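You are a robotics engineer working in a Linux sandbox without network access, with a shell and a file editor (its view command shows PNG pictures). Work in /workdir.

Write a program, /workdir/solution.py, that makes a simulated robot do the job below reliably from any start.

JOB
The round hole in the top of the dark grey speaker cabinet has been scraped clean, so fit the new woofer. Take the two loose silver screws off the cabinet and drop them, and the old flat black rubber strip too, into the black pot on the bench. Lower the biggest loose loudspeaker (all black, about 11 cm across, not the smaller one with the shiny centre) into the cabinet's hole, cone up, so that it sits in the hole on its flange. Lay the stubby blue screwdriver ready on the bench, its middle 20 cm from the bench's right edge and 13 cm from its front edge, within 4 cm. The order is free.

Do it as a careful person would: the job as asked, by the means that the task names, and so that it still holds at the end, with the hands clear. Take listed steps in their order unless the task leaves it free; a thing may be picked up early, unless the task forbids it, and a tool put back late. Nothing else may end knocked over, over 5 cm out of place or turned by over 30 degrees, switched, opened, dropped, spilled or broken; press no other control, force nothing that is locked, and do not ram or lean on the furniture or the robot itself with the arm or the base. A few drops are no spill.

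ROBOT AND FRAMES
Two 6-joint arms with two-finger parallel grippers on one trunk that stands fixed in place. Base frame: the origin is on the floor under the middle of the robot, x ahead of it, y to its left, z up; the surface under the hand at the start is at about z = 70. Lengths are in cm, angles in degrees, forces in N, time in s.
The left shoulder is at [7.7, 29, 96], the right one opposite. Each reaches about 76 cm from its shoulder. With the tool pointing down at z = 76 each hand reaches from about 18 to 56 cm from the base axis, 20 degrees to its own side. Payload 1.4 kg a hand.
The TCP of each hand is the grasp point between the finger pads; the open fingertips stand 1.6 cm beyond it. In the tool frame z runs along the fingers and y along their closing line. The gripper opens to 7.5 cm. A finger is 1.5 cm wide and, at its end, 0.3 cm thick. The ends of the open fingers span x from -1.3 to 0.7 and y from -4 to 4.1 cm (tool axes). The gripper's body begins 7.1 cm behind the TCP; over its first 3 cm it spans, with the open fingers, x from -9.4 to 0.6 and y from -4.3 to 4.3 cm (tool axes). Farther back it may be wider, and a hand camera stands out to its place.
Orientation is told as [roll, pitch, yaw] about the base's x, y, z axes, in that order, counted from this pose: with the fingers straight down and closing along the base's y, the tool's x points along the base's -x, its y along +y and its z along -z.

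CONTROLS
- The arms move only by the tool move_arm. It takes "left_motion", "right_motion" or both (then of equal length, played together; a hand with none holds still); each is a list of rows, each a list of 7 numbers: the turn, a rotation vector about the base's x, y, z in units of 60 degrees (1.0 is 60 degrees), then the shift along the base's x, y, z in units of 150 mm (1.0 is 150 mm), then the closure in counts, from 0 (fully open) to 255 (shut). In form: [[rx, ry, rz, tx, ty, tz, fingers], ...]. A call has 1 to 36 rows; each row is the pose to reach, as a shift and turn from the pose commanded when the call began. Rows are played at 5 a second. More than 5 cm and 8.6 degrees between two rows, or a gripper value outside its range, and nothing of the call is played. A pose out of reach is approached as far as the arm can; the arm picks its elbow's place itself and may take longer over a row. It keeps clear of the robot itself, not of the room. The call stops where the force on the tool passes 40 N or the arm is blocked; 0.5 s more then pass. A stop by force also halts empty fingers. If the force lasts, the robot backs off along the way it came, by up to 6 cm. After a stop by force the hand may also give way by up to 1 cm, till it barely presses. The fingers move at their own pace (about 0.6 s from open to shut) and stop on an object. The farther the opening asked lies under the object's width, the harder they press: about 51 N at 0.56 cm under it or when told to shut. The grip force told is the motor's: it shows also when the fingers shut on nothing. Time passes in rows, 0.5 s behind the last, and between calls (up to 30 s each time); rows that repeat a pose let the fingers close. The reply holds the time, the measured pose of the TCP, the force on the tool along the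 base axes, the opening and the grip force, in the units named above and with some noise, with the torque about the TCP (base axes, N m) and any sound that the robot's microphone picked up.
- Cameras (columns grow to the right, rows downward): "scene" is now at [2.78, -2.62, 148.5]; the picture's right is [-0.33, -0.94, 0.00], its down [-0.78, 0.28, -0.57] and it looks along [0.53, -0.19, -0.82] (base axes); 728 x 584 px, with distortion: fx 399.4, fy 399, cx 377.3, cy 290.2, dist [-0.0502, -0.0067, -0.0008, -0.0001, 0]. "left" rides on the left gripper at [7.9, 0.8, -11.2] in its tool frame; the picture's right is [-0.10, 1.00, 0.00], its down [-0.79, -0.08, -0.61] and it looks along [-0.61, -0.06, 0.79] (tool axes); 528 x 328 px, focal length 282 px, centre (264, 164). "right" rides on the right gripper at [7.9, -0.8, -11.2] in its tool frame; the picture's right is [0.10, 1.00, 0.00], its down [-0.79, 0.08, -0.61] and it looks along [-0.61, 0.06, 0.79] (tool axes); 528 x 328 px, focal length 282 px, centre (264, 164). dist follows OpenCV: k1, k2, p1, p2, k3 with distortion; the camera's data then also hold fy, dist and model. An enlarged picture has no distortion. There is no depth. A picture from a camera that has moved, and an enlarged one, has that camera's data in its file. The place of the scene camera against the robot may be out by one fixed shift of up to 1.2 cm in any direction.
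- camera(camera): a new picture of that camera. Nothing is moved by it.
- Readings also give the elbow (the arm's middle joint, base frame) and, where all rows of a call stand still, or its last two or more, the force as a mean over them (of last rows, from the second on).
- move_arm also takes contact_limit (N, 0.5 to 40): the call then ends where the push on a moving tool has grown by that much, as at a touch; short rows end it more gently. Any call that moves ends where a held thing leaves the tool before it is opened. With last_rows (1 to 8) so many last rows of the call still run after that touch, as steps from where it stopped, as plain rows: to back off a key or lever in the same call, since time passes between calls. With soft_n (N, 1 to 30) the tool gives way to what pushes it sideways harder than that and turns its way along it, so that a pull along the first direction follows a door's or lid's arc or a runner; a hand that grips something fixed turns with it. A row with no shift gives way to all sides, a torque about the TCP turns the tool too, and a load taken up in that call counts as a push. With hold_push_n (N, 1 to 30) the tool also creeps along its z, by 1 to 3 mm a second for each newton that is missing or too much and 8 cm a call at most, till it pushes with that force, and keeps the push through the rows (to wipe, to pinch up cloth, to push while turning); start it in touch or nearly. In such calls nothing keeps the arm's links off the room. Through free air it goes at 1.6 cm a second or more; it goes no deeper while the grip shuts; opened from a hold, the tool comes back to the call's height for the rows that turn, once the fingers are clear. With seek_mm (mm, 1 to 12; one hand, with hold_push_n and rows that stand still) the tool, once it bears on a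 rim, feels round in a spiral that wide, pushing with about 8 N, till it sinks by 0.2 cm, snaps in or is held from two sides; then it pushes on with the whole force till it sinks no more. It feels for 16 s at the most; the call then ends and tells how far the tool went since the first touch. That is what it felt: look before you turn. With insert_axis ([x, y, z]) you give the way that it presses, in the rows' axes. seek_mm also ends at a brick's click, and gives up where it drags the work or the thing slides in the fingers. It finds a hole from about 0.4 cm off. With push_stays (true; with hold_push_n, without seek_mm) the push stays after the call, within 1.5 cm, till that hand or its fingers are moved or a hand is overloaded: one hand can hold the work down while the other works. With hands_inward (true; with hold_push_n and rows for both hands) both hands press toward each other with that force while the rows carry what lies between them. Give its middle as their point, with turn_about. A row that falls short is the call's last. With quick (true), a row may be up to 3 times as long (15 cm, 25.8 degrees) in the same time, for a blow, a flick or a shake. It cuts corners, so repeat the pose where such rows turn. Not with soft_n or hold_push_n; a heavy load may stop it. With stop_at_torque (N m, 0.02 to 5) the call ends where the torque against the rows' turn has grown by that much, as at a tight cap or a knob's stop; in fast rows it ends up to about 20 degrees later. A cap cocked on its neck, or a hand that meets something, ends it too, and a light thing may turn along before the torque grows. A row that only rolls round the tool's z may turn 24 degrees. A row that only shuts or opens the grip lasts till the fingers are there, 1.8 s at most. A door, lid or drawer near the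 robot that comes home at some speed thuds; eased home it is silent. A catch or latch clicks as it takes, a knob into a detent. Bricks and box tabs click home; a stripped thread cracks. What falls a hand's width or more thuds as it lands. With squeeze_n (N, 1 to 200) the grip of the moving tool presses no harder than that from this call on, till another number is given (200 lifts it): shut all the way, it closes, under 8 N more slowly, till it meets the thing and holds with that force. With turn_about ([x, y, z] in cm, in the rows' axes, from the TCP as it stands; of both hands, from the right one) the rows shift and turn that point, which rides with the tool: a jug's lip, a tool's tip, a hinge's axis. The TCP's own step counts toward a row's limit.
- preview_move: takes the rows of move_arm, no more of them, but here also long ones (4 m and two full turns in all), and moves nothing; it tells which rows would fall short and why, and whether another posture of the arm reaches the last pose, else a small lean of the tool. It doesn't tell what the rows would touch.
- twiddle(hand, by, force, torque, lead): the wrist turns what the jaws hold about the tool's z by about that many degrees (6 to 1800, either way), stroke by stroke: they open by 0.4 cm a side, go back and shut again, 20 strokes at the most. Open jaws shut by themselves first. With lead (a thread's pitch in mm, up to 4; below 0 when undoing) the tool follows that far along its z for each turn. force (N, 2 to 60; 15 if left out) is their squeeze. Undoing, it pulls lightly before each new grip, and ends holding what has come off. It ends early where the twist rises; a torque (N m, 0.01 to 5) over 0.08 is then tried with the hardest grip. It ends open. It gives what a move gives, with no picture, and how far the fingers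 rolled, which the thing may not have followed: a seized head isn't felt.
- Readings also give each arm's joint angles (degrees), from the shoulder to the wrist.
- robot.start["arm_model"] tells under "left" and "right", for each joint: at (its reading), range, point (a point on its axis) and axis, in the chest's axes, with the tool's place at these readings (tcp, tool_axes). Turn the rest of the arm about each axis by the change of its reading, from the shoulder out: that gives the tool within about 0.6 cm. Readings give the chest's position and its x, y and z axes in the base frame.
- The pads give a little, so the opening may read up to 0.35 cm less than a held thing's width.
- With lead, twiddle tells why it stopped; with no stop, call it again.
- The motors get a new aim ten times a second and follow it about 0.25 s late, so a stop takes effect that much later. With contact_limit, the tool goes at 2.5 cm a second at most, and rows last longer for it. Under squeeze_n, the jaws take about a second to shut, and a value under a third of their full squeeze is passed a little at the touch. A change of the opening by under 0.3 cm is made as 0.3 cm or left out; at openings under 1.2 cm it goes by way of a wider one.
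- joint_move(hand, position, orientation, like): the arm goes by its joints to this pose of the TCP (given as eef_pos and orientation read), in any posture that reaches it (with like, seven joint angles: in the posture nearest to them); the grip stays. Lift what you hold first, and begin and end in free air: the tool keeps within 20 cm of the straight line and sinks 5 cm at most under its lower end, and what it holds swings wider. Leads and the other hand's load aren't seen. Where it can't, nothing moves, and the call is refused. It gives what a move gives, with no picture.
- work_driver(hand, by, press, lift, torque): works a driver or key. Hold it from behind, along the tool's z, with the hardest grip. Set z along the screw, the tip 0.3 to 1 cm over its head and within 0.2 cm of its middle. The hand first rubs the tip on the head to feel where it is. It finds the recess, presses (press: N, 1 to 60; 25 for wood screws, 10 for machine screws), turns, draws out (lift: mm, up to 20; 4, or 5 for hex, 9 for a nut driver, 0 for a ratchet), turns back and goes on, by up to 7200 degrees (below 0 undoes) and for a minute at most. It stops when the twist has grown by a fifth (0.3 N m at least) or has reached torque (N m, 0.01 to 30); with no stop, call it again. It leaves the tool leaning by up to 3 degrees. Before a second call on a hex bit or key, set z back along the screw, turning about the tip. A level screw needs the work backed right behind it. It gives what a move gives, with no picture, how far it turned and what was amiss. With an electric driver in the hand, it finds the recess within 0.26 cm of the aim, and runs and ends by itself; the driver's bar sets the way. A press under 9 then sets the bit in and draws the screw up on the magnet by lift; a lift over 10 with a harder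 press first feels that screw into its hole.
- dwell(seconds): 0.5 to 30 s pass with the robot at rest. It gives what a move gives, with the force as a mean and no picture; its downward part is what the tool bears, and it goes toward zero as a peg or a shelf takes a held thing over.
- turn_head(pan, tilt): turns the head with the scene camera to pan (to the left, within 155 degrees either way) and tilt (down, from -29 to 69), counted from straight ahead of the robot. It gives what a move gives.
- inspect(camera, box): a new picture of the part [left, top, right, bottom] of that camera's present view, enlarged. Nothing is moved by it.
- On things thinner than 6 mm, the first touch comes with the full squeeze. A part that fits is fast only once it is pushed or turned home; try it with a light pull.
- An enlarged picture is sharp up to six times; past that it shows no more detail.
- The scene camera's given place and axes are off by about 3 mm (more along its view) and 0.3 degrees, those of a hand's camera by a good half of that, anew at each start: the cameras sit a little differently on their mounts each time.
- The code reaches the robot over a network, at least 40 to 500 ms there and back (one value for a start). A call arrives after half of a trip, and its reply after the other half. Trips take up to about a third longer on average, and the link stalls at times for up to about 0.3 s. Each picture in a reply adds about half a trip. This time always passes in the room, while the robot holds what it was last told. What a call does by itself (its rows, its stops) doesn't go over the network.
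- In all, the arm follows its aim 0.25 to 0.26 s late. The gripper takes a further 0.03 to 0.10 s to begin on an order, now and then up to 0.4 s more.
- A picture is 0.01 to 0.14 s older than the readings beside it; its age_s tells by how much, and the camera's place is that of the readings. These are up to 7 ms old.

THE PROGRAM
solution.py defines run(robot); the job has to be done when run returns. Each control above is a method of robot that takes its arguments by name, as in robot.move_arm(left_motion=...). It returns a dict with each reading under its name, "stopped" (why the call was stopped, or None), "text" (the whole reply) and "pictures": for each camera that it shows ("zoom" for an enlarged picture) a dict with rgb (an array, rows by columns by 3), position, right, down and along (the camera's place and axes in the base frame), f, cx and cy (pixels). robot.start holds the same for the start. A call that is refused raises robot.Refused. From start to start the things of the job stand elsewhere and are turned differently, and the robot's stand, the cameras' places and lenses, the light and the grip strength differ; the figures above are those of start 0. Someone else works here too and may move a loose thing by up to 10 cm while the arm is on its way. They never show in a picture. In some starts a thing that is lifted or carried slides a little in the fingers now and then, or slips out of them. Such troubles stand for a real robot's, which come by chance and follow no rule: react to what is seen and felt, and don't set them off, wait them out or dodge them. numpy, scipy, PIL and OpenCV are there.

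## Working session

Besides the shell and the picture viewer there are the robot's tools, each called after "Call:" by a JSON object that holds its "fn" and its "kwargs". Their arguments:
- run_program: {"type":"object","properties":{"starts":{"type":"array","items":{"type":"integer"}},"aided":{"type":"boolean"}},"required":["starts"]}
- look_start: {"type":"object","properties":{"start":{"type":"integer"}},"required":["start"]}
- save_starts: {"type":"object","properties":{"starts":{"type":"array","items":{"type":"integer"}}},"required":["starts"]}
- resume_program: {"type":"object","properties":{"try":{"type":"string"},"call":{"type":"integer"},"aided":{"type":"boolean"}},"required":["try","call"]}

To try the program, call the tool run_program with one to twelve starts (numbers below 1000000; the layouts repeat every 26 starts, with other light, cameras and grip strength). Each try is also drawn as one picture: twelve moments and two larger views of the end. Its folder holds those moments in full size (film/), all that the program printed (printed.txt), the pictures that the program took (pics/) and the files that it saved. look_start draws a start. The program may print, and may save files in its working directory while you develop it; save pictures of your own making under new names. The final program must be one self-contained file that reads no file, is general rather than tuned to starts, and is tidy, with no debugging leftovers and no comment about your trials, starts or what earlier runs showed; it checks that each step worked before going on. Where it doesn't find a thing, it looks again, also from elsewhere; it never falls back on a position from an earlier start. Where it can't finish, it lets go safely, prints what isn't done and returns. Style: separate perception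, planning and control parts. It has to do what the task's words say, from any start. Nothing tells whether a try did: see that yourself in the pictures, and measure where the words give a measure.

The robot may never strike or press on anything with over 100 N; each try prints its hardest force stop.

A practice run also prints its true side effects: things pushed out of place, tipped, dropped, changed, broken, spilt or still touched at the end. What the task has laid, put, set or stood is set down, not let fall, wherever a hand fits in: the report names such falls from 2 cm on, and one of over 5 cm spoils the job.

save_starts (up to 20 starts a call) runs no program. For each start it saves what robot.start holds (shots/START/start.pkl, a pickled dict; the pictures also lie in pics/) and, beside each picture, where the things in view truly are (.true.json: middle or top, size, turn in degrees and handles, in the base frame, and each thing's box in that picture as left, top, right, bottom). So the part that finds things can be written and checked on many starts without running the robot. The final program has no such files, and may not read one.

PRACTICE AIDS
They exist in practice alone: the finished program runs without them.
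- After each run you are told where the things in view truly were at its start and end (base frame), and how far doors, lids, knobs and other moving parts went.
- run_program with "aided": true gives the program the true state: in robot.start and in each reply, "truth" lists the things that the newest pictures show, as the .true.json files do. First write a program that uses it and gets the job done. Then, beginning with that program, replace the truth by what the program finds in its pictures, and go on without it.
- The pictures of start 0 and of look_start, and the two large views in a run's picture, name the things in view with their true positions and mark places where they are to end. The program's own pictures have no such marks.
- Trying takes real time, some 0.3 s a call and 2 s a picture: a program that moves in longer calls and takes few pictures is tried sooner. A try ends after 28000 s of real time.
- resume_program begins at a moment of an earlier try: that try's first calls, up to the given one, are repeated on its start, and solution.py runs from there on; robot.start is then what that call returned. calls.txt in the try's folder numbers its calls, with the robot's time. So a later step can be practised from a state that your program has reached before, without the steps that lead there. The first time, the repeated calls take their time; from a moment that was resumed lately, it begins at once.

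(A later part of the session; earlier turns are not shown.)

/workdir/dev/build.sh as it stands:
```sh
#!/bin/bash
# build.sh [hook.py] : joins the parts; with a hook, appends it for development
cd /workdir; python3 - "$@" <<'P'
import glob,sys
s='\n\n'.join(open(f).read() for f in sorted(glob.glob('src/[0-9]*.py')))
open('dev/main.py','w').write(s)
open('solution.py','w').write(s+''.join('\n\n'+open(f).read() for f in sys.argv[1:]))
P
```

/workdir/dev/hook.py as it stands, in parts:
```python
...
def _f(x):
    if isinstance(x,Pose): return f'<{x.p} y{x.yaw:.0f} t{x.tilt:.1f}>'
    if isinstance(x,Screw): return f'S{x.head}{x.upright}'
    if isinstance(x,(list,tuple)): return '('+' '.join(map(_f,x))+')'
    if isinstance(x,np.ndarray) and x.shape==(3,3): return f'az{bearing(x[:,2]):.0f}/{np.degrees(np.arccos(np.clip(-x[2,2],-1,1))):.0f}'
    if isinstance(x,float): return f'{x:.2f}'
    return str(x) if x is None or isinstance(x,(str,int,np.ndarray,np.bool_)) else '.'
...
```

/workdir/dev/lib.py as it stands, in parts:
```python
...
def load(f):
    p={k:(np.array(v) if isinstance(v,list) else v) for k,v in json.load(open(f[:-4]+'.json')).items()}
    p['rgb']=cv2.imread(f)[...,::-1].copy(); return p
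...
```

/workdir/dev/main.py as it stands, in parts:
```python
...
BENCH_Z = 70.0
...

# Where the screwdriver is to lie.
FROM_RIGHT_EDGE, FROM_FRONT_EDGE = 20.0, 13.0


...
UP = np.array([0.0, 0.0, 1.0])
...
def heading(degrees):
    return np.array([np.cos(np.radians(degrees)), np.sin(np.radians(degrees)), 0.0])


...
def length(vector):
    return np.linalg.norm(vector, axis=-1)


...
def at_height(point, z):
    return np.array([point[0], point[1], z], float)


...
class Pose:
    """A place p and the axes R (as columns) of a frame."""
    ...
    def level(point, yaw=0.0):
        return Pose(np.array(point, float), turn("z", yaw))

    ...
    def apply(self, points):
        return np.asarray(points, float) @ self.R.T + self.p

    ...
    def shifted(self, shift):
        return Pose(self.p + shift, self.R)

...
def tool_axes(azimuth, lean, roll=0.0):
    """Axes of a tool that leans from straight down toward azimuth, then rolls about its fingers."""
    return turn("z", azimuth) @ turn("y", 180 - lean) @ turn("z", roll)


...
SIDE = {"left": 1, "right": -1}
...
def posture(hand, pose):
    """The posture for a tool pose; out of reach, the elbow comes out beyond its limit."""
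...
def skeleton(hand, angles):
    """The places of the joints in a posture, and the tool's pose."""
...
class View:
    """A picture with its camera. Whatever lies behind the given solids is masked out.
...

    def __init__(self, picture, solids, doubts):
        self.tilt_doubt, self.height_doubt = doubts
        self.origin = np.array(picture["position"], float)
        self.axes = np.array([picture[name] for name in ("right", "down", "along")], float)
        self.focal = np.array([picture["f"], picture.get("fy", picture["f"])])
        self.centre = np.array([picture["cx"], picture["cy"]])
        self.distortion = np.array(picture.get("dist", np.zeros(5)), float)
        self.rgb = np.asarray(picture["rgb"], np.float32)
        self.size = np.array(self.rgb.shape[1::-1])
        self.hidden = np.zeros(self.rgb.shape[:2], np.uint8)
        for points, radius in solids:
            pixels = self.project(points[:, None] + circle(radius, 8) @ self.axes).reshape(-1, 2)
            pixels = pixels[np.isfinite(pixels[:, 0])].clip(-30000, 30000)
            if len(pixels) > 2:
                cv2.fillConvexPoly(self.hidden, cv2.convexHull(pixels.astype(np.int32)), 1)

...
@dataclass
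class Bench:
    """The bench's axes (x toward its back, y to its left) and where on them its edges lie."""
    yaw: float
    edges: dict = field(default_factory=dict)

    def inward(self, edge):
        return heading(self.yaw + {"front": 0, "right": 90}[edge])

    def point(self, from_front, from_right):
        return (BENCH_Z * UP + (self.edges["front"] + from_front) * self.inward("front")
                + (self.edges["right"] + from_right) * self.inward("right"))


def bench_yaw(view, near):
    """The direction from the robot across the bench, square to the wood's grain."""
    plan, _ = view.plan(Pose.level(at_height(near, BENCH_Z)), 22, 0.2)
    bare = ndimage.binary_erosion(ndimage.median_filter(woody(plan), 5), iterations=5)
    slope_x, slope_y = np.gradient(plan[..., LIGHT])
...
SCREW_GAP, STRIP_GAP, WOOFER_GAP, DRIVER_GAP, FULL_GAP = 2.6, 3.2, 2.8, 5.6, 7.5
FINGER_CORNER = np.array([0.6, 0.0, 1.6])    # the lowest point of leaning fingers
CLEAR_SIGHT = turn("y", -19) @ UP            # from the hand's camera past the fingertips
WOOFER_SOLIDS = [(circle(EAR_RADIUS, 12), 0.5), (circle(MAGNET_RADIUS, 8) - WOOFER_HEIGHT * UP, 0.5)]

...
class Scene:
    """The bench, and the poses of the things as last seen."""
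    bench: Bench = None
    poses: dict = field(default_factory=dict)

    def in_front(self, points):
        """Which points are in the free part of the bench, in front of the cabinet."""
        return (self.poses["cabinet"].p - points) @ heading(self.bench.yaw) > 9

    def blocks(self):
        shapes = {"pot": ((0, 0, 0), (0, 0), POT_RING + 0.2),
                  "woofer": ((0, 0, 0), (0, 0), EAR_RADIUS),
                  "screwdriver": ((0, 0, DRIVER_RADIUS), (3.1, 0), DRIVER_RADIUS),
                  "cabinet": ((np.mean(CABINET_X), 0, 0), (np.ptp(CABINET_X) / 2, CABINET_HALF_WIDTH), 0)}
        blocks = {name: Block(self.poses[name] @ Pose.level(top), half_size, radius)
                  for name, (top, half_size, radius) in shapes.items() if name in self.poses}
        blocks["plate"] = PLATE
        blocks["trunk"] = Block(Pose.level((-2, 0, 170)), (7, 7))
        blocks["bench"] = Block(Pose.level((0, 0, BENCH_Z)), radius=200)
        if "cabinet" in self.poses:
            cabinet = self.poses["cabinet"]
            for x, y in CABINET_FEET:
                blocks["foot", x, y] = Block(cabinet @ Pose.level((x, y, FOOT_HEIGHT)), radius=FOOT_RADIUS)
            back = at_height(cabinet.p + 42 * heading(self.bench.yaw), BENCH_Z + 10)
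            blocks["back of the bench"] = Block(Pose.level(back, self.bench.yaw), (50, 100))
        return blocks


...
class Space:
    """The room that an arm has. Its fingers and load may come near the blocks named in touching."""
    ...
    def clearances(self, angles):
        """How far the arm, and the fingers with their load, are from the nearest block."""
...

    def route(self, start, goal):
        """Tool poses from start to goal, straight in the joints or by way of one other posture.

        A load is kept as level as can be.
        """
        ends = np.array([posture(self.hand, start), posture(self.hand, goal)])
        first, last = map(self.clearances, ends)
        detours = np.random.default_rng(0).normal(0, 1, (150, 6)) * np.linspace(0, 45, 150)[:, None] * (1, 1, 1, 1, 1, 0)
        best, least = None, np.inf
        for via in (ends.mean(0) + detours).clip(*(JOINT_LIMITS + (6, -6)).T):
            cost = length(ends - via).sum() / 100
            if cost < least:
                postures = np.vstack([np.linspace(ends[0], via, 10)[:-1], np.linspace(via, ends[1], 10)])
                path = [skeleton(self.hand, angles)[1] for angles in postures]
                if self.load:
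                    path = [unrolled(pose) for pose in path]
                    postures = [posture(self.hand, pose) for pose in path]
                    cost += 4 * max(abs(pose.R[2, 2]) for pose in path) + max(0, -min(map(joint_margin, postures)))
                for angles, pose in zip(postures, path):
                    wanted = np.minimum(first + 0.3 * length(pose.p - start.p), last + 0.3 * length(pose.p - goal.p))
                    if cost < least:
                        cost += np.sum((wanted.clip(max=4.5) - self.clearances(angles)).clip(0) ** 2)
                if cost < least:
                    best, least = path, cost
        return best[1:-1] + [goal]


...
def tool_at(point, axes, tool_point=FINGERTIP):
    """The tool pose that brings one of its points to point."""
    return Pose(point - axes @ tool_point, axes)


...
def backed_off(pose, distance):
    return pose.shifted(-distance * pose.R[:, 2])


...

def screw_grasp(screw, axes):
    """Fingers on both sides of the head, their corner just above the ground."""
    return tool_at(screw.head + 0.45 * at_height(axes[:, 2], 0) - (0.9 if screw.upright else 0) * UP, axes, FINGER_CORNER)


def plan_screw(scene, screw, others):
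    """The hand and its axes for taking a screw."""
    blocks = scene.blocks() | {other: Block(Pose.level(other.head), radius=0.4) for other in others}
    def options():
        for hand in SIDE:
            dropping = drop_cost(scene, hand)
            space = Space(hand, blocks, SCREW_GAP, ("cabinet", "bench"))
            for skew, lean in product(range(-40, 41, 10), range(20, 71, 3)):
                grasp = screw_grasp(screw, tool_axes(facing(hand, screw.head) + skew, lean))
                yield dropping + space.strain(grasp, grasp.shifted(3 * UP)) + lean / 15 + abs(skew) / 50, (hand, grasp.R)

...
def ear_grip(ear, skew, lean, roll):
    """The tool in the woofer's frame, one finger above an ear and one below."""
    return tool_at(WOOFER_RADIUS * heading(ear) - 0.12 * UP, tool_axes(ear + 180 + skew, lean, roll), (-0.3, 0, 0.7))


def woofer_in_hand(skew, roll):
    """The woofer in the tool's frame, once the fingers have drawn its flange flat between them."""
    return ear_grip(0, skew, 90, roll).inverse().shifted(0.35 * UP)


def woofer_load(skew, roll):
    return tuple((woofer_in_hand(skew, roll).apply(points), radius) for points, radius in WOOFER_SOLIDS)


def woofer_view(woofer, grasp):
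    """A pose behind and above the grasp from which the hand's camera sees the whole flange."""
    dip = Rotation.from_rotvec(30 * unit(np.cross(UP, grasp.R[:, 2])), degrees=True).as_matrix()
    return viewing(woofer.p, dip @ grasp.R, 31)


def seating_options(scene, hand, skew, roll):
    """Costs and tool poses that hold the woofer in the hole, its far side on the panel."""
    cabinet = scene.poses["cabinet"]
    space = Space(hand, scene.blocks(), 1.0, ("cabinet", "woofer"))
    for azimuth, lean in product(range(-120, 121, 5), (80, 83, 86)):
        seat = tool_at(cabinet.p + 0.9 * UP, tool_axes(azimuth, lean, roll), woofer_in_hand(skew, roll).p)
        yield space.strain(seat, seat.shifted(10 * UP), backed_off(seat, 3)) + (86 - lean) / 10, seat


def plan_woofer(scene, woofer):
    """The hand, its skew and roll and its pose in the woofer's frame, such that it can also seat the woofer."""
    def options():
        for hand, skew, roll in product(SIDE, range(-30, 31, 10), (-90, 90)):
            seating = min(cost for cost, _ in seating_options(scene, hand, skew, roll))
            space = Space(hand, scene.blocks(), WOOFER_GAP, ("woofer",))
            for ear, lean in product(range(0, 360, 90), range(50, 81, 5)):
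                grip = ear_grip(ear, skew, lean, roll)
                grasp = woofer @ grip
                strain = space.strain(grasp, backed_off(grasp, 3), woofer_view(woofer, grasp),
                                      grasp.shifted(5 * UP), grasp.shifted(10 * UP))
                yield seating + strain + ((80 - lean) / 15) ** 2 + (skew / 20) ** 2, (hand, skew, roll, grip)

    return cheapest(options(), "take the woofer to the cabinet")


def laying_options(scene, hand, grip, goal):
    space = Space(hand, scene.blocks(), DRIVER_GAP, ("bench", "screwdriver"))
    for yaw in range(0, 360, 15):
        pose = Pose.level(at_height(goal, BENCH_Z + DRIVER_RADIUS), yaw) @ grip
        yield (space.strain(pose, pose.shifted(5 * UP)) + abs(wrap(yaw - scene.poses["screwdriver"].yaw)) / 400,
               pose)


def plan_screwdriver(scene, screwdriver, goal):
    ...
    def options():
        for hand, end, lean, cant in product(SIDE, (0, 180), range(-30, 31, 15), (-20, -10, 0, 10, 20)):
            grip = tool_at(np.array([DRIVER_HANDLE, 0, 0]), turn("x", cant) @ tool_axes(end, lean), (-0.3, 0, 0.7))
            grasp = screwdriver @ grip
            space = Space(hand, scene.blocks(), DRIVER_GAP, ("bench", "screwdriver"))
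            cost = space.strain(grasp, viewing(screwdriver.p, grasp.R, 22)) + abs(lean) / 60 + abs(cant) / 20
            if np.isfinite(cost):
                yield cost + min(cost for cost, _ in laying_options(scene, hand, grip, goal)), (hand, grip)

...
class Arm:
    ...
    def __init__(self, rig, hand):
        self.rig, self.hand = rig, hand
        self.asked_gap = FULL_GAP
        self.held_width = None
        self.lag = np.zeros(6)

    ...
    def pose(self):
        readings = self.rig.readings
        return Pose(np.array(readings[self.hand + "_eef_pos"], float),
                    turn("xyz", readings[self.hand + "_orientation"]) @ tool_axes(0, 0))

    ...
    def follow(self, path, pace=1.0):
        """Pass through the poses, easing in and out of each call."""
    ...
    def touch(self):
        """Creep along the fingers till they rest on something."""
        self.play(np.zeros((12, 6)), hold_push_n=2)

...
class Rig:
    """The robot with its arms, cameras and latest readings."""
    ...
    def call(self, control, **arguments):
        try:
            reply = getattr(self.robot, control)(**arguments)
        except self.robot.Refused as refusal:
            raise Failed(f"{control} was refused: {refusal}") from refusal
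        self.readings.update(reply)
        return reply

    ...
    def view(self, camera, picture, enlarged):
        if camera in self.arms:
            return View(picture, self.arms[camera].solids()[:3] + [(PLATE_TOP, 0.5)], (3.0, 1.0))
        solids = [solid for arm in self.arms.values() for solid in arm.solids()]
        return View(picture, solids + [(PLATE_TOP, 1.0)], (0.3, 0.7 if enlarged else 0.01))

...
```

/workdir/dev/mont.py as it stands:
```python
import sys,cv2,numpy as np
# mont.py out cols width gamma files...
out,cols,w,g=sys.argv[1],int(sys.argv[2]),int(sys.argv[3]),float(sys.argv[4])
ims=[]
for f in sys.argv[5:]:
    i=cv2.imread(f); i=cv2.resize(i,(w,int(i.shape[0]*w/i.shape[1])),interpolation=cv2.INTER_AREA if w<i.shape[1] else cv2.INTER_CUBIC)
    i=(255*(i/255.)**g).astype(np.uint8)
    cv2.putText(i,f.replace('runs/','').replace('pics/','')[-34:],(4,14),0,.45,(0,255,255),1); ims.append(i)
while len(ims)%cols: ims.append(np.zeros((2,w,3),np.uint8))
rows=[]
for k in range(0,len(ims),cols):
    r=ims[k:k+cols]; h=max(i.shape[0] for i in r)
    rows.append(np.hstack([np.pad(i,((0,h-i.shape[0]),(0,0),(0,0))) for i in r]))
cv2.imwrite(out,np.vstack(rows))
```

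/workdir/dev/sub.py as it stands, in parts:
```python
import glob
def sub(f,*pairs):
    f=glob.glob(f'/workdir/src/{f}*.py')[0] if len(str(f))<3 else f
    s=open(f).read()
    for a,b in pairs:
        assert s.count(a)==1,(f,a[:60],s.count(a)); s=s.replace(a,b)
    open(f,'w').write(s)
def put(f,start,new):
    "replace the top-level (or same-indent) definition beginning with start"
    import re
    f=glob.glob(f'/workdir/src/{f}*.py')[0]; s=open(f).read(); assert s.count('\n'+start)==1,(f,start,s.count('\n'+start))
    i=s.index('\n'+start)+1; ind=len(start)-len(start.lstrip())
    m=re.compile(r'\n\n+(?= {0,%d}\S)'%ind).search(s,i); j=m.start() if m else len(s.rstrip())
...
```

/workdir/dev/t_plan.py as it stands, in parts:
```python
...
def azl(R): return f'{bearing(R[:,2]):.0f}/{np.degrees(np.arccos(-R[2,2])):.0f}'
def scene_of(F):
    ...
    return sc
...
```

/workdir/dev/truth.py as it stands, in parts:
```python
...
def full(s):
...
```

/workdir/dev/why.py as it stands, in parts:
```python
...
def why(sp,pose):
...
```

```bash
cd /workdir; bash dev/build.sh; cat > /tmp/a.py <<'E'
import sys; sys.path.insert(0,'/workdir/dev')
from why import *
F=full(38); sc=scene_of(F); del sc.poses['woofer']
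o=sorted(seating_options(sc,'right',20,-90),key=lambda o:o[0])
for c,s in o[:6]: print(round(c,1),azl(s.R),s.p,posture('right',s),why(Space('right',sc.blocks(),1,('cabinet',)),s))
seat=o[0][1]
start=Pose(np.array([39.45,5.41,85.42]),tool_axes(-23,65,-90))
sp=Space('right',sc.blocks(),.2,(),woofer_load(20,-90))
for p in [start]+sp.route(start,seat.shifted(12*UP)): print(p.p,azl(p.R),posture('right',p),sp.clearances(posture('right',p)),why(sp,p))
E
python3 /tmp/a.py; python3 dev/mont.py /tmp/m.png 3 520 0.6 runs/017_start40/pics/{045_zoom,046_left,049_left,051_left,054_left,056_zoom}.png
```

```text
1.4 55/86 [ 64. -13.  88.] [  8.  55. 105. -64.  47. -94.] m24@5 3.5:f-('foot', -6.45, 6. 3.6:f-('foot', -6.45, 6.
1.4 60/86 [ 64. -13.  88.] [  6.  57. 101. -61.  54. -96.] m22@5 3.0:f-('foot', -6.45, -6 3.0:f-('foot', -6.45, -6
1.4 65/86 [ 65. -14.  88.] [  4.  58.  96. -56.  61. -97.] m21@5 2.2:f-('foot', -6.45, -6 2.3:f-('foot', -6.45, -6
1.4 50/86 [ 63. -13.  88.] [ 10.  54. 108. -67.  40. -93.] m21@3 2.8:f-('foot', -6.45, 6. 2.9:f-('foot', -6.45, 6.
1.5 -25/86 [64. -5. 88.] [ 39.  77.  53. -31. -64. -82.] m24@4 1.7:f-('foot', -6.45, 6. 1.7:f-('foot', -6.45, 6.
1.5 -30/86 [64. -4. 88.] [ 40.  85.  36. -20. -69. -79.] m19@4 2.5:f-('foot', -6.45, 6. 2.5:f-('foot', -6.45, 6.
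[39.  5. 85.] -23/65 [ 65.  63.  59.  53. -65.  -5.] [8. 7.] m23@4 7.9:fore-trunk 7.9:wrist-plate
[41.  7. 87.] -19/63 [ 64.  62.  57.  49. -62. -14.] [8. 6.] m26@4 8.0:fore-trunk 10.1:wrist-plate
[42.  9. 90.] -14/62 [ 64.  60.  55.  44. -59. -24.] [8. 6.] m29@4 8.0:fore-trunk 12.3:f-pot
[44. 11. 93.] -9/62 [ 63.  58.  54.  39. -57. -34.] [8. 6.] m31@4 8.0:fore-trunk 13.7:f-pot
[45. 12. 96.] -3/63 [ 63.  55.  52.  34. -54. -44.] [8. 9.] m34@4 8.1:fore-trunk 16.4:f-pot
[ 46.  14. 100.] 2/65 [ 62.  53.  52.  29. -52. -54.] [ 8. 12.] m36@4 8.1:fore-trunk 19.9:f-pot
[ 48.  15. 104.] 7/68 [ 61.  50.  51.  23. -49. -63.] [ 8. 16.] m37@2 8.2:fore-trunk 19.9:wrist-trunk
[ 49.  15. 108.] 12/73 [ 61.  48.  51.  17. -46. -71.] [ 8. 20.] m37@2 8.3:fore-trunk 19.8:wrist-trunk
[ 49.  16. 113.] 15/78 [ 60.  45.  50.  12. -43. -78.] [ 9. 24.] m36@2 8.5:fore-trunk 19.8:wrist-trunk
[ 50.  15. 118.] 18/84 [ 59.  43.  48.   7. -40. -85.] [ 9. 28.] m33@5 8.7:fore-trunk 19.7:wrist-trunk
[ 54.  14. 116.] 22/83 [ 53.  42.  54.   1. -31. -86.] [11. 24.] m32@5 10.7:fore-trunk 23.5:wrist-trunk
[ 58.  12. 114.] 26/83 [ 47.  42.  60.  -4. -21. -87.] [13. 20.] m31@5 12.6:fore-trunk 24.8:cam-('foot', -6.45, 6.
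[ 61.   9. 111.] 31/83 [ 42.  41.  66. -10. -11. -89.] [15. 17.] m29@5 14.5:fore-trunk 21.1:body-('foot', -6.45, 6.
[ 64.   6. 109.] 35/83 [ 36.  41.  72. -16.  -1. -90.] [16. 14.] m28@5 16.3:fore-trunk 17.2:body-('foot', -6.45, 6.
[ 66.   2. 107.] 39/83 [ 30.  40.  78. -21.   8. -91.] [14. 11.] m27@5 14.0:body-('foot', -6.45, 6. 15.9:f-('foot', -6.45, 6.
[ 66.  -1. 105.] 43/84 [ 24.  39.  84. -27.  18. -92.] [12.  9.] m26@5 11.7:body-('foot', -6.45, 6. 13.5:f-('foot', -6.45, 6.
[ 66.  -5. 103.] 47/84 [ 19.  39.  91. -33.  28. -93.] [10.  8.] m25@5 9.8:body-('foot', -6.45, 6. 11.6:f-('foot', -6.45, 6.
[ 66.  -9. 102.] 51/85 [ 13.  38.  98. -39.  38. -94.] [9. 8.] m24@5 8.9:body-('foot', -6.45, 6. 9.5:body-('foot', -6.45, -6
[ 64. -13. 100.] 55/86 [  8.  36. 105. -45.  47. -94.] [9. 7.] m24@5 8.8:body-('foot', -6.45, -6 9.8:f-('foot', -6.45, -6
```

View /tmp/m.png

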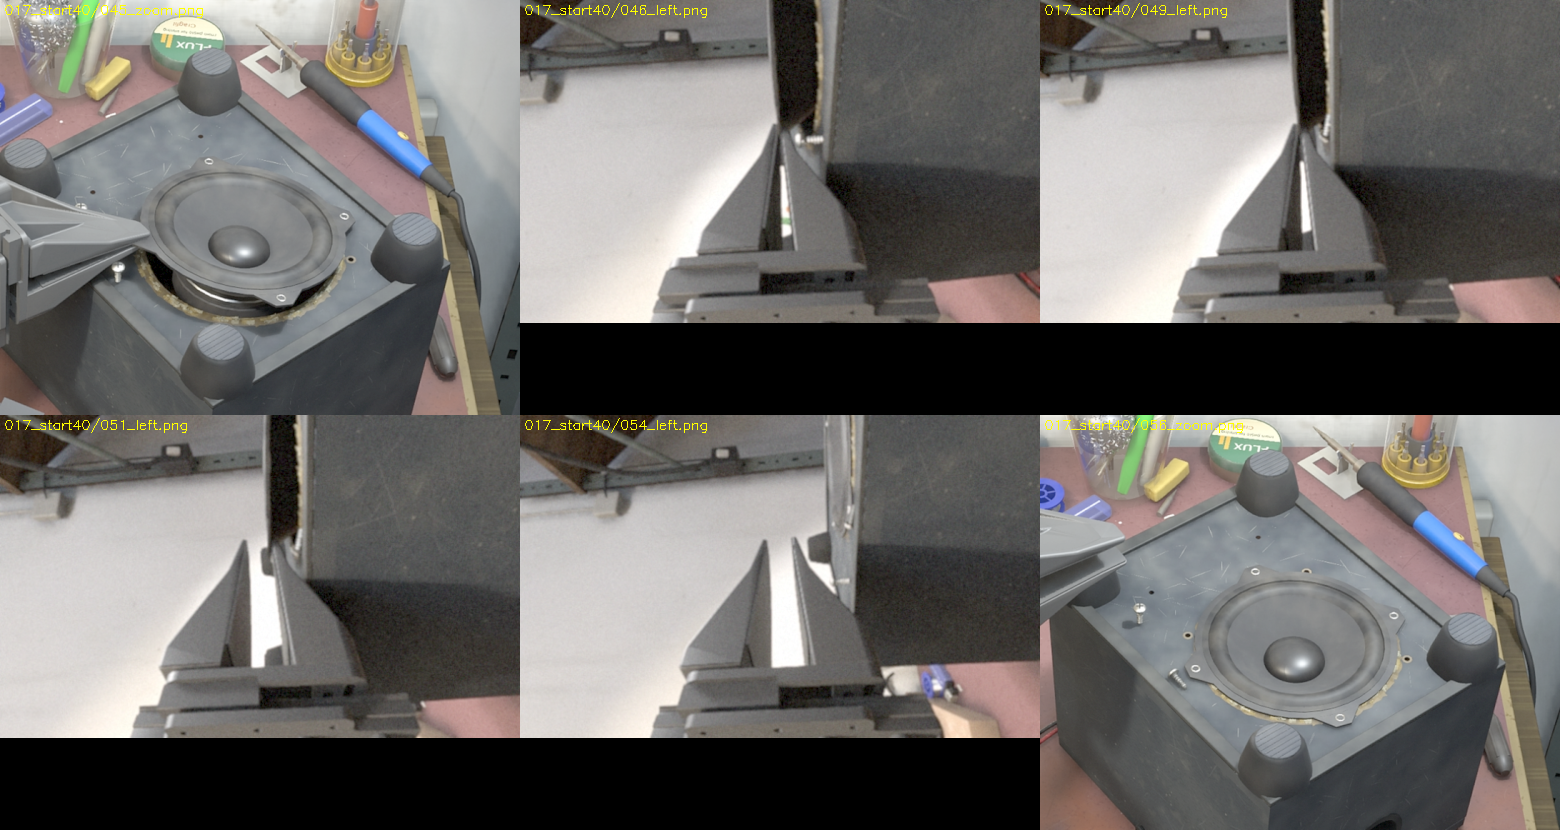

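```bash
cd /workdir; cat > dev/r_sag.py <<'E'
def run(robot):
    rig=Rig(robot); a=rig.arms['right']; a.asked_gap=0.0
    def show(t=''):
        print(t,a.pose.p,_f(a.pose.R),posture('right',a.pose).round(1),rig.readings['right_ft_force'],rig.readings['right_torque'])
    show()
    tot=np.zeros(3); p0=a.pose.p
    play=a.play
    def pl(steps,**k):
        tot[:]+=steps[-1][3:]; play(steps,**k)
    a.play=pl
    try:
        for q in ([62,53,52,29,-52,-54],[59,43,48,7,-40,-85],[53,42,54,1,-31,-86],[47,42,60,-4,-21,-87],[42,41,66,-10,-11,-89],[36,41,72,-16,-1,-90],[30,40,78,-21,8,-91]):
            a.follow([skeleton('right',np.array(q,float))[1]],.5); show(f'sag {tot-(a.pose.p-p0)}')
    except Failed as e:
        show(f'sag {tot-(a.pose.p-p0)}'); print(rig.readings['text'][:300])
        rig.call('dwell',seconds=2); show()
E
bash dev/build.sh dev/hook.py dev/r_sag.py; grep -h "\] [lr] " runs/014_start38/log.txt | tail -22 | cut -c1-150
```

```text
   [12] l 14r [  3.97  -3.08 -11.  ] -> [37.99 -5.86 76.65] az27/70 F [-1.7, 11.6, 3.5] gap 2.85 
   [14] l 9r [ 2.73  1.71 -0.96] -> [40.22 -4.01 74.45] az27/70 F [-0.4, -6.3, -2.3] gap 2.85 
   [15] l 4r [ 0.16 -0.28  0.84] -> [40.49 -4.32 75.46] az27/70 F [1.0, -11.9, -4.9] gap 2.85 
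   [17] l 3r [0. 0. 0.] -> [41.03 -4.1  77.19] az27/75 F [0.4, -5.5, -0.6] gap 0.18 
   [19] l 21r [ 0.03 -0.06 13.29] -> [40.32 -4.32 85.63] az28/66 F [0.0, 0.2, -7.4] gap 0.18 
   [21] l 28r [  2.9  -11.81   8.25] -> [ 42.25 -15.19  92.81] az-31/39 F [1.8, -4.3, -6.2] gap 0.18 
   [22] l 28r [ 3.69 -4.84 14.43] -> [ 46.49 -20.21 106.37] az-73/67 F [-1.1, 1.2, -2.4] gap 0.18 
   [23] l 28r [ 19.67  19.63 -10.3 ] -> [66.66 -1.32 95.86] az-70/82 F [0.1, -1.8, -2.5] gap 0.18 
   [24] l 12r [-0.89 -0.28  1.65] -> [66.19 -1.71 97.59] az-72/86 F [-0.9, 0.2, -2.1] gap 0.18 
   [26] l 8r [ 0.61 -0.1  -3.5 ] -> [66.47 -1.62 93.52] az-70/85 F [-2.8, 0.6, -4.2] gap 0.18 
   [27] l 4r [ 0.18 -0.11  1.52] -> [66.77 -1.68 94.17] az-70/86 F [-4.6, 2.2, -4.2] gap 0.18 
   [28] l 3r [-0.09 -0.07  0.55] -> [66.76 -1.69 94.26] az-70/86 F [0.9, 0.2, -6.8] gap 0.18 
   [29] l 3r [-0.07 -0.07  0.57] -> [66.78 -1.63 94.25] az-70/86 F [-7.0, 1.7, -5.4] gap 0.18 
   [31] l 14r [ 3.25 -1.01 -4.93] -> [69.92 -2.9  92.51] az-70/88 F [-9.9, 3.5, -1.1] gap 0.18 
   [32] l 4r [ 0.16  0.3  -1.46] -> [69.99 -2.8  92.43] az-70/88 F [-7.8, 3.1, -0.1] gap 0.18 
   [33] l 4r [ 0.03  0.09 -1.39] -> [70.01 -2.77 92.37] az-70/88 F [-0.8, 0.4, -1.6] gap 0.18 
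   [34] l 4r [-0.01  0.02 -1.35] -> [70.01 -2.7  92.23] az-70/88 F [-3.8, 0.4, 1.6] gap 0.16 
   [36] l 15r [ 0.15 -0.96 -5.48] -> [70.41 -3.54 91.46] az-71/91 F [-8.1, 5.0, 4.2] gap 0.18 
   [37] l 6r [-0.13  0.12 -3.48] -> [70.65 -3.68 91.31] az-71/91 F [-3.7, 2.9, 6.1] gap 0.18 
   [38] l 6r [-0.25  0.2  -3.19] -> [70.73 -3.81 91.66] az-72/91 F [4.9, -0.7, -1.2] gap 0.18 stopped in row 6 (left hand): the arm was blocked; the c
   [39] l 30r [-7.46 52.05 25.87] -> [ 62.83  47.97 109.29] az-5/62 F [8.0, 3.3, -2.9] gap 0.18 
   [40] l 30r [-49.1    3.77 -12.48] -> [ 14.06  51.68 103.64] az72/18 F [1.8, 1.7, -2.9] gap 0.18 
```

Call:
{"fn": "resume_program", "kwargs": {"try": "017_start38", "call": 24, "aided": true}}

```text
start 38: the program ran to its end; ended at 75 s after 5 calls; force stops 0; side effects: new woofer is still touched; picture: runs/018_start38/film.png
truly, at the start (base frame, cm): black rubber strip middle [33.9, 19.9, 70.1], turned 128.0 degrees; new four-inch woofer middle [45.3, 0.0, 72.4], turned 92.0 degrees; round woofer hole top [68.8, -8.7, 82.3], turned -54.0 degrees; stubby screwdriver middle [46.7, -21.1, 71.6], turned -169.0 degrees; repair bench top top [61.5, 34.8, 70.0], turned -90.0 degrees; low black pot middle [51.0, 19.1, 74.3], turned 17.0 degrees; iron socket switch middle [27.2, -10.0, 61.1], turned to -12.0 degrees (shut -12.0, open 12.0); pink repair ticket middle [59.0, -3.8, 70.1], its own corners [[60.1, -0.2, 70.0], [55.3, -3.8, 70.0], [57.9, -7.4, 70.0], [62.7, -3.9, 70.0]], 100% lying open; right bench drawer middle [42.5, 18.0, 59.7], slid to 0.0 (shut 0.0, open 28.0)
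truly, at the end (base frame, cm): black rubber strip middle [33.9, 19.9, 70.1], turned 128.0 degrees; new four-inch woofer middle [63.8, 11.3, 100.6], turned 141.0 degrees; round woofer hole top [68.8, -8.7, 82.3], turned -54.0 degrees; stubby screwdriver middle [46.7, -21.1, 71.6], turned -169.0 degrees; repair bench top top [61.5, 34.8, 70.0], turned -90.0 degrees; terminal tag middle [66.4, 21.8, 75.1], turned -40.0 degrees; three-inch woofer middle [69.9, 24.4, 76.7], turned -78.0 degrees; subwoofer cabinet middle [70.7, -7.3, 80.8], turned -54.0 degrees; low black pot middle [51.0, 19.1, 74.3], turned 17.0 degrees; short cream wire middle [70.9, 20.1, 75.1], turned -90.0 degrees; black speaker wire middle [70.9, 5.8, 72.4]; amplifier board middle [65.6, 29.7, 76.6], turned -90.0 degrees; red speaker wire middle [70.9, 5.4, 72.3]; square speaker box middle [70.5, 25.3, 72.6], turned -90.0 degrees; white crocodile clip middle [78.3, 22.9, 75.3], turned -82.0 degrees; pink repair ticket middle [59.0, -3.8, 70.1], its own corners [[60.1, -0.2, 70.0], [55.3, -3.8, 70.0], [57.9, -7.4, 70.0], [62.7, -3.9, 70.0]], 100% lying open
truly, parts that move: iron socket switch turns from -12 (shut) to 12 (open) degrees: -12 at the start, -12 to -12 on the way, -12 at the end; right bench drawer slides from 0 (shut) to 280 (open) mm: 0 at the start, 0 to 0 on the way, 0 at the end; radio volume knob turns from 0 (shut) to 270 (open) degrees: 0 at the start, 0 to 0 on the way, 0 at the end; radio tuning knob turns from 0 (shut) to 270 (open) degrees: 0 at the start, 0 to 0 on the way, 0 at the end
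 [39.45  5.41 85.42] az-23/65 [ 64.7  63.8  57.7  54.6 -64.7  -3.2] [0.6, 0.3, -6.9] [0.2, 0.04, -0.01]
sag [ 0.02 -0.5   0.35] [46.5  13.74 99.17] az4/64 [ 61.9  52.3  53.4  27.3 -49.8 -57.6] [-1.5, -1.3, -6.2] [0.13, 0.21, -0.04]
sag [-0.75 -1.08  1.13] [ 50.55  16.08 118.18] az18/83 [ 58.6  47.3  38.8  13.4 -39.7 -84.6] [-8.9, -15.0, -11.2] [0.15, 0.26, -0.03]
sag [-1.03 -1.49  3.18] [ 54.87  13.74 114.29] az22/81 [ 52.6  44.   52.6   3.7 -30.7 -84.7] [10.8, 14.5, -0.2] [-0.1, 0.4, -0.05]
sag [-0.62 -1.31  9.48] [ 58.22  10.94 106.89] az26/72 [ 46.5  43.7  61.2   4.7 -19.6 -83.4] [0.9, 1.3, -2.6] [0.03, 0.16, -0.06]
time_s: 72.5
left_eef_pos: [14.97, 51.87, 104.05]
left_orientation: [0.1, -22.2, 67.9]
left_ft_force: [1.1, 0.6, -0.3]
left_torque: [-0.01, -0.04, 0.0]
left_finger_gap: 7.5
left_grasp_force: 0.1
left_joint angles: [-67.6, -16.9, 0.0, 105.2, 69.5, 90.2, 0.3]
left_elbow: [3.8, 24.79, 121.29]
right_eef
 [ 58.22  10.93 106.84] az26/72 [ 46.5  43.7  61.2   4.8 -19.5 -83.4] [1.6, 1.4, -2.9] [-0.04, 0.29, -0.05]
```

```bash
cd /workdir; cat > /tmp/a.py <<'E'
import sys; sys.path.insert(0,'/workdir/dev')
from why import *
np.set_printoptions(precision=1)
for s in range(26):
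    F=full(s); print(s,F['corner'][:2],*[f'{k[0]}{F[k][0][:2]}{F[k][1]:.0f}' if F[k] else None for k in ('woofer','strip','driver','pot')])
print(full(2)['hole'],full(2)['goal'])
def lever(h,P,k,r):
    q=posture(h,P); j,t=skeleton(h,q); return (t.apply(woofer_in_hand(k,r).p)-j[2])@heading(q[0])
for q in ([59,43,48,7,-40,-85],[53,42,54,1,-31,-86],[47,42,60,-4,-21,-87],[42,41,66,-10,-11,-89],[8,55,105,-64,47,-94],[39,77,53,-31,-64,-82]): print(q,lever('right',skeleton('right',np.array(q,float))[1],20,-90))
print(lever('left',Pose(np.array([61.5,-2.5,95]),tool_axes(-55,86,-90)),20,-90),posture('left',Pose(np.array([61.5,-2.5,95]),tool_axes(-55,86,-90))))
E
python3 /tmp/a.py; ls -d runs/008*; python3 dev/mont.py /tmp/m.png 2 728 0.6 $(ls runs/008_start28/pics/*scene.png | head -4)
```

```text
0 [ 21.  -27.2] w[30.4 -7.2]78 s[35.   5.2]-161 d[ 41.  -18.2]-98 p[50.  16.3]85
1 [ 16.  -27.2] w[22.8 -3. ]20 s[33.1 24.3]-108 d[ 35.6 -20.9]-45 p[42.9 26.1]-30
2 [ -0.8 -30.5] w[ 27.7 -22.8]159 s[31.9 -1.7]88 d[ 19.1 -38.5]-93 p[ 52.3 -16. ]13
3 [ 21.  -22.2] w[28.2 -9.6]-65 s[35.5 23.3]-100 d[ 40.9 -13.9]98 p[47.4 21.1]16
4 [ 26.  -22.2] w[41.4 -0.1]154 s[28.3 14.1]75 d[ 45.9 -14.3]-91 p[47.5 15.9]123
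5 [ 26.  -22.2] w[31.9 -3.1]-124 s[37.6 14.6]142 d[ 47.2 -13.4]-63 p[52.9 28. ]67
6 [ 26.  -17.2] w[38.5  9.6]93 s[28.2 12.8]-51 d[48.9 -8.8]-50 p[47.7 26.8]158
7 [ 16.  -27.2] w[28.  -6.1]-91 s[22.7 11.7]-10 d[ 38.5 -18.1]-27 p[37.7 17.5]36
8 [ 26.  -22.2] w[33.1 -2.9]-45 s[30.6 18.1]1 d[ 49.2 -13. ]25 p[46.7 29.3]10
9 [ 21.  -27.2] w[37.1 -3.2]-176 s[37.2 11.3]-154 d[ 39.7 -17.4]99 p[46.6 21.3]-173
10 [ 26.  -27.2] w[43.6 -3.3]57 s[41.8 10.2]-11 d[ 47.8 -19.7]109 p[50.4 23.3]105
11 [ 26.  -22.2] w[ 34.  -12.2]89 s[38.3 21.2]-88 d[ 47.2 -12.6]28 p[47.2 23.3]35
12 [ 26.  -27.2] w[45.3  0. ]92 s[33.9 19.9]128 d[ 46.7 -21.1]-169 p[51.  19.1]17
13 [ 26.  -27.2] w[ 32.2 -17.1]-124 s[38.   2.1]58 d[ 46.5 -17.8]-143 p[43.7 13. ]-11
14 [ 21.  -27.2] w[ 26.8 -14.6]-9 s[35.2  8.6]80 d[ 43.2 -20.1]-72 p[46.7 23.4]87
15 [ 26.  -22.2] w[45.  -0.3]18 s[39.9 12.9]117 d[ 45.9 -13.9]-87 p[54.  23.1]-150
16 [ 16.  -27.2] w[35.  -7.1]-165 s[31.3 19.2]-64 d[ 36.3 -18.2]-178 p[44.4 13.8]-77
17 [ 26.  -22.2] w[32.4  8.4]-173 s[38.3 22.8]-24 d[ 46.  -12.2]76 p[45.9 11.5]87
18 [ 26.  -22.2] w[46.7  2.2]74 s[39.  20.6]-139 d[ 44.5 -13.7]107 p[54.8 24.8]-12
19 [ 26.  -22.2] w[34.9  3.4]104 s[37.5 22. ]170 d[ 44.1 -11.8]157 p[50.6 25.3]-59
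20 [ 21.  -22.2] w[43.1 -0.6]-94 s[33.3  3. ]-105 d[ 44.4 -13.1]21 p[48.9 20.5]-6
21 [ 21.  -22.2] w[41.1  0.4]-103 s[34.7 22.8]72 d[ 39.8 -14.8]-99 p[48.7 29.8]72
22 [ 26.  -27.2] w[32. -8.]-152 s[38.1 24.4]-167 d[ 47.1 -17.6]162 None
23 [ 21.  -27.2] w[41.3 -2.9]145 s[27.  7.]60 d[ 42.7 -18.4]133 p[48.9 14. ]-116
24 [ 26.  -22.2] w[31.9  4.8]-168 s[42.7 17.8]160 d[ 47.2 -14.9]-82 p[51.8 29. ]171
25 [ 21.  -22.2] w[41.7  2.7]71 s[28.6 25.4]-72 d[ 43.5 -15.1]-73 p[43.3 19.1]43
[ 42.5 -47.7  86.9] [ 22.5 -25.6  70. ]
[59, 43, 48, 7, -40, -85] 20.878989390487032
[53, 42, 54, 1, -31, -86] 23.78637799347631
[47, 42, 60, -4, -21, -87] 26.414099378255326
[42, 41, 66, -10, -11, -89] 28.602627061788375
[8, 55, 105, -64, 47, -94] 27.379594232639548
[39, 77, 53, -31, -64, -82] 11.832048659717797
22.156535834408984 [-18.3  55.9  81.5 -42.5 -36.6 -87. ]
runs/008_start26
runs/008_start27
runs/008_start28
runs/008_start29
runs/008_start30
runs/008_start31
runs/008_start32
runs/008_start33
runs/008_start34
runs/008_start35
runs/008_start36
runs/008_start37
```

View /tmp/m.png

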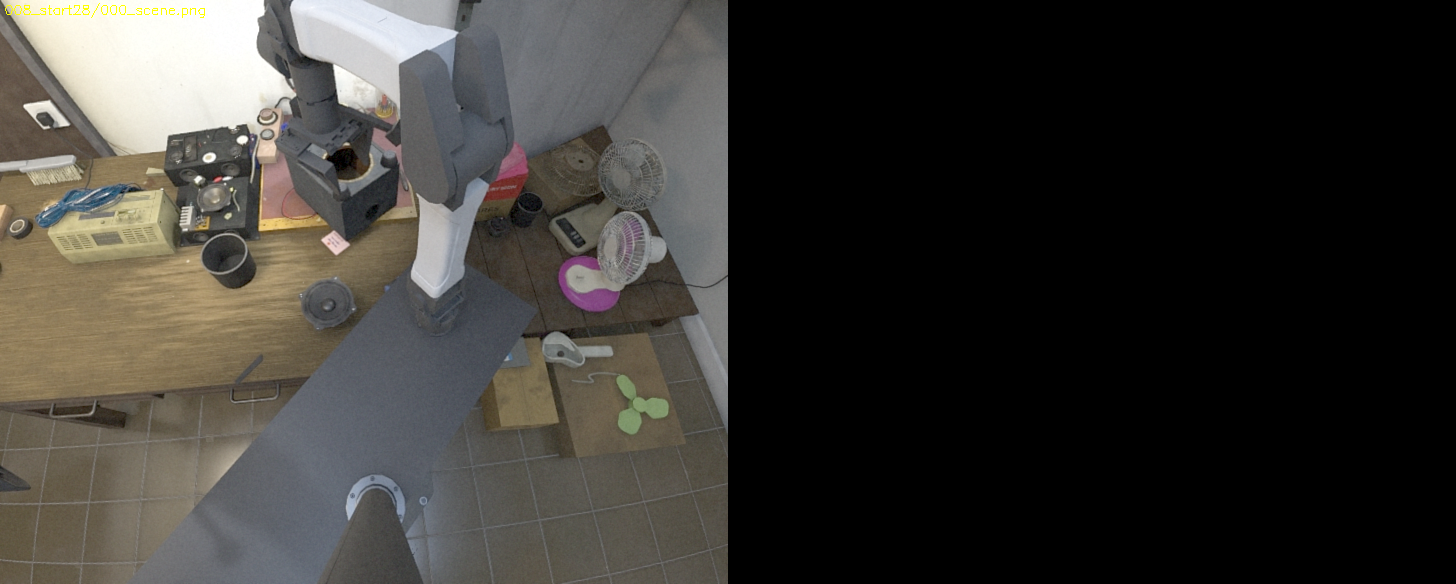

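```bash
cd /workdir; cat > /tmp/e.py <<'E'
import sys; sys.path.insert(0,'/workdir/dev')
from sub import *
sub(2,('''    def __init__(self, picture, solids, doubts):
        self.tilt_doubt''','''    def __init__(self, camera, picture, solids, doubts):
        self.camera = camera
        self.tilt_doubt'''))
put(2,'class Bench','''
class Bench:
    """The direction from the bench's front to its back, and a point on each edge seen so far."""
    yaw: float = 0.0
    edges: dict = field(default_factory=dict)

    def inward(self, edge):
        return heading(self.yaw + EDGES[edge])

    def holds(self, points, margin):
        return np.all([(points - point) @ self.inward(edge) > margin for edge, point in self.edges.items()], axis=0)

    def point(self, distances):
        """The point at the given distances from the edges."""
        return BENCH_Z * UP + sum((self.edges[edge] @ self.inward(edge) + distance) * self.inward(edge)
                                  for edge, distance in distances.items())
''')
sub(1,('''# Where the screwdriver is to lie.
FROM_RIGHT_EDGE, FROM_FRONT_EDGE = 20.0, 13.0
''','''EDGES = {"front edge": 0, "right edge": 90}     # the bench's edges, with the way from each onto the bench
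'''))
sub(4,('View(picture, self.arms','View(camera, picture, self.arms'),('View(picture, solids +','View(camera, picture, solids +'))
sub(4,('''        """Creep along the fingers till they rest on something."""
        self.play(np.zeros((12, 6)), hold_push_n=2)''','''        """Creep down till the fingers, or what they hold, rest on something."""
        self.play(np.zeros((14, 6)), hold_push_n=2, insert_axis=[0, 0, -1])'''))
sub(3,('''    bench: Bench = None
    poses: dict = field(default_factory=dict)

    def in_front(self, points):
        """Which points are in the free part of the bench, in front of the cabinet."""
        return (self.poses["cabinet"].p - points) @ heading(self.bench.yaw) > 9
''','''    bench: Bench = field(default_factory=Bench)
    poses: dict = field(default_factory=dict)

    def in_front(self, points, margin=1.0):
        """Which points are over the uncluttered part of the bench, in front of the cabinet."""
        return (((self.poses["cabinet"].p - points) @ heading(self.bench.yaw) > 8 + 2 * margin)
                & self.bench.holds(points, margin))

    def free_spots(self):
        """Points of the bench where there is room to set a thing down."""
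        spots = np.array(list(product(range(28, 55, 4), range(-40, 41, 5), [BENCH_Z])))
        things = [block for name, block in self.blocks().items() if name in self.poses]
        return spots[self.in_front(spots, 7) & np.all([thing.distance(spots) > 9 for thing in things], axis=0)]

    def edge_area(self, edge):
        """The middle and the reach of the area in which an edge of the bench is looked for."""
        cabinet = Pose.level(self.poses["cabinet"].p, self.bench.yaw)
        return (cabinet.apply((-45, 15, 0)), 26) if edge == "front edge" else (cabinet.apply((-25, -22, 0)), 20)
'''))
sub(3,('''                    cost += 4 * max(abs(pose.R[2, 2]) for pose in path) + max(0, -min(map(joint_margin, postures)))
''','''                    cost += (3 * max(abs(pose.R[2, 2]) for pose in path) + max(0, -min(map(joint_margin, postures)))
                             + 0.1 * max(map(self.burden, postures)))
'''),('''    def route(self, start, goal):''','''    def burden(self, angles):
        """A cost that grows once the load is so far out that it bends the wrist's soft joint too much."""
        joints, tool = skeleton(self.hand, angles)
        lever = (tool.apply(self.load[0][0].mean(0)) - joints[2]) @ heading(angles[0])
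        return max(0, lever - 19) ** 2 / 8

    def route(self, start, goal):'''))
put(3,'def screw_grasp','''
def screw_grasp(screw, axes):
    """Fingers on both sides of the head, their corner just above the ground."""
    if screw.upright:
        return tool_at(screw.head + 0.45 * at_height(axes[:, 2], 0) - 0.9 * UP, axes, FINGER_CORNER)
    return tool_at(screw.head, axes, FINGER_CORNER - (0.35, 0, 0.3))
''')
sub(3,('product(range(-40, 41, 10), range(20, 71, 3))','product(range(-40, 41, 10), range(2, 71, 3))'))
put(3,'def seating_options','''
def seating_options(scene, hand, skew, roll):
    """Costs and tool poses that hold the woofer in the hole, its far side on the panel."""
    cabinet = scene.poses["cabinet"]
    space = Space(hand, scene.blocks(), 1.0, ("cabinet", "woofer"))
    loaded = replace(space, load=woofer_load(skew, roll))
    for azimuth, lean in product(range(-120, 121, 5), (80, 83, 86)):
        seat = tool_at(cabinet.p + 0.9 * UP, tool_axes(azimuth, lean, roll), woofer_in_hand(skew, roll).p)
        strain = space.strain(seat, seat.shifted(10 * UP), backed_off(seat, 3))
        if np.isfinite(strain):
            yield strain + loaded.burden(posture(hand, seat)) + (86 - lean) / 10, seat


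def coming_from(start, hand, options):
    """The options, each dearer by how far the joints have to turn from start."""
    return [(cost + length(posture(hand, pose) - posture(hand, start)) / 100, pose) for cost, pose in options]
''')
put(3,'def plan_woofer','''
def woofer_options(scene, woofer):
    """Costs, and the hand with its skew, roll and pose in the woofer's frame; very dear where it can't also seat it."""
    for hand, skew, roll in product(SIDE, range(-30, 31, 10), (-90, 90)):
        seats = list(seating_options(scene, hand, skew, roll))
        space = Space(hand, scene.blocks(), WOOFER_GAP, ("woofer",))
        for ear, lean in product(range(0, 360, 90), range(50, 81, 5)):
            grip = ear_grip(ear, skew, lean, roll)
            grasp = woofer @ grip
            strain = space.strain(grasp, backed_off(grasp, 3), woofer_view(woofer, grasp),
                                  grasp.shifted(5 * UP), grasp.shifted(10 * UP))
            if np.isfinite(strain):
                seating = min((cost for cost, _ in coming_from(grasp, hand, seats)), default=SECOND_GRASP)
                yield seating + strain + ((80 - lean) / 15) ** 2 + (skew / 20) ** 2, (hand, skew, roll, grip)
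''')
put(3,'def laying_options','''
def laying_options(space, thing, grip, spot):
    """Costs and poses at spot for a thing that was taken, with grip, from the pose thing."""
    for spin in range(-180, 180, 15):
        pose = Pose.level(at_height(spot, thing.p[2]), thing.yaw + spin)
        yield space.strain(pose @ grip, (pose @ grip).shifted(6 * UP), backed_off(pose @ grip, 3)) + abs(spin) / 400, pose
''')
sub(3,('''                yield cost + min(cost for cost, _ in laying_options(scene, hand, grip, goal)), (hand, grip)''',
'''                yield cost + min(cost for cost, _ in laying_options(space, screwdriver, grip, goal)), (hand, grip)'''),
('''WOOFER_SOLIDS = ''','''SECOND_GRASP = 30.0                          # the cost of setting a thing down and taking it anew
WOOFER_SOLIDS = '''))
E
python3 /tmp/e.py; bash dev/build.sh; cat > dev/t_w.py <<'E'
import sys; sys.path.insert(0,'/workdir/dev')
from why import *
from multiprocessing import Pool
def lever(h,P,k,r):
    q=posture(h,P); j,t=skeleton(h,q); return (t.apply(woofer_in_hand(k,r).p)-j[2])@heading(q[0])
def f(s):
    F=full(s); t=time.time()
    if not F['pot']: return ''
    sc=scene_of(F); P=sc.poses['woofer']; c,(h,k,r,g)=min(woofer_options(sc,P),key=lambda o:o[0])
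    c2,seat=min(coming_from(P@g,h,seating_options(sc,h,k,r)),key=lambda o:o[0],default=(0,P@g)); t=time.time()-t
    del sc.poses['woofer']; R=Space(h,sc.blocks(),.2,(),woofer_load(k,r)).route((P@g).shifted(10*UP),seat.shifted(12*UP))
    return f'{s} c{c:.1f} {h[0]}{r} sk{k} {azl((P@g).R)} {posture(h,P@g)} > {azl(seat.R)} {posture(h,seat)} c{c2:.1f} lever {lever(h,seat,k,r):.0f} route lever {max(lever(h,p,k,r) for p in R):.0f} z {max(p.p[2] for p in R):.0f} {t:.0f}s'
if __name__=='__main__': print('\n'.join(Pool().map(f,range(26))))
E
nproc; OMP_NUM_THREADS=1 python3 dev/t_w.py
```

```text
2multiprocessing.pool.RemoteTraceback: 
"""
Traceback (most recent call last):
  File "/workdir/dev/t_w.py", line 9, in f
    sc=scene_of(F); P=sc.poses['woofer']; c,(h,k,r,g)=min(woofer_options(sc,P),key=lambda o:o[0])
                                                      ~~~^^^^^^^^^^^^^^^^^^^^^^^^^^^^^^^^^^^^^^^^
ValueError: min() iterable argument is empty
"""

The above exception was the direct cause of the following exception:

Traceback (most recent call last):
  File "/workdir/dev/t_w.py", line 13, in <module>
    if __name__=='__main__': print('\n'.join(Pool().map(f,range(26))))
                                             ~~~~~~~~~~^^^^^^^^^^^^^
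ValueError: min() iterable argument is empty
```

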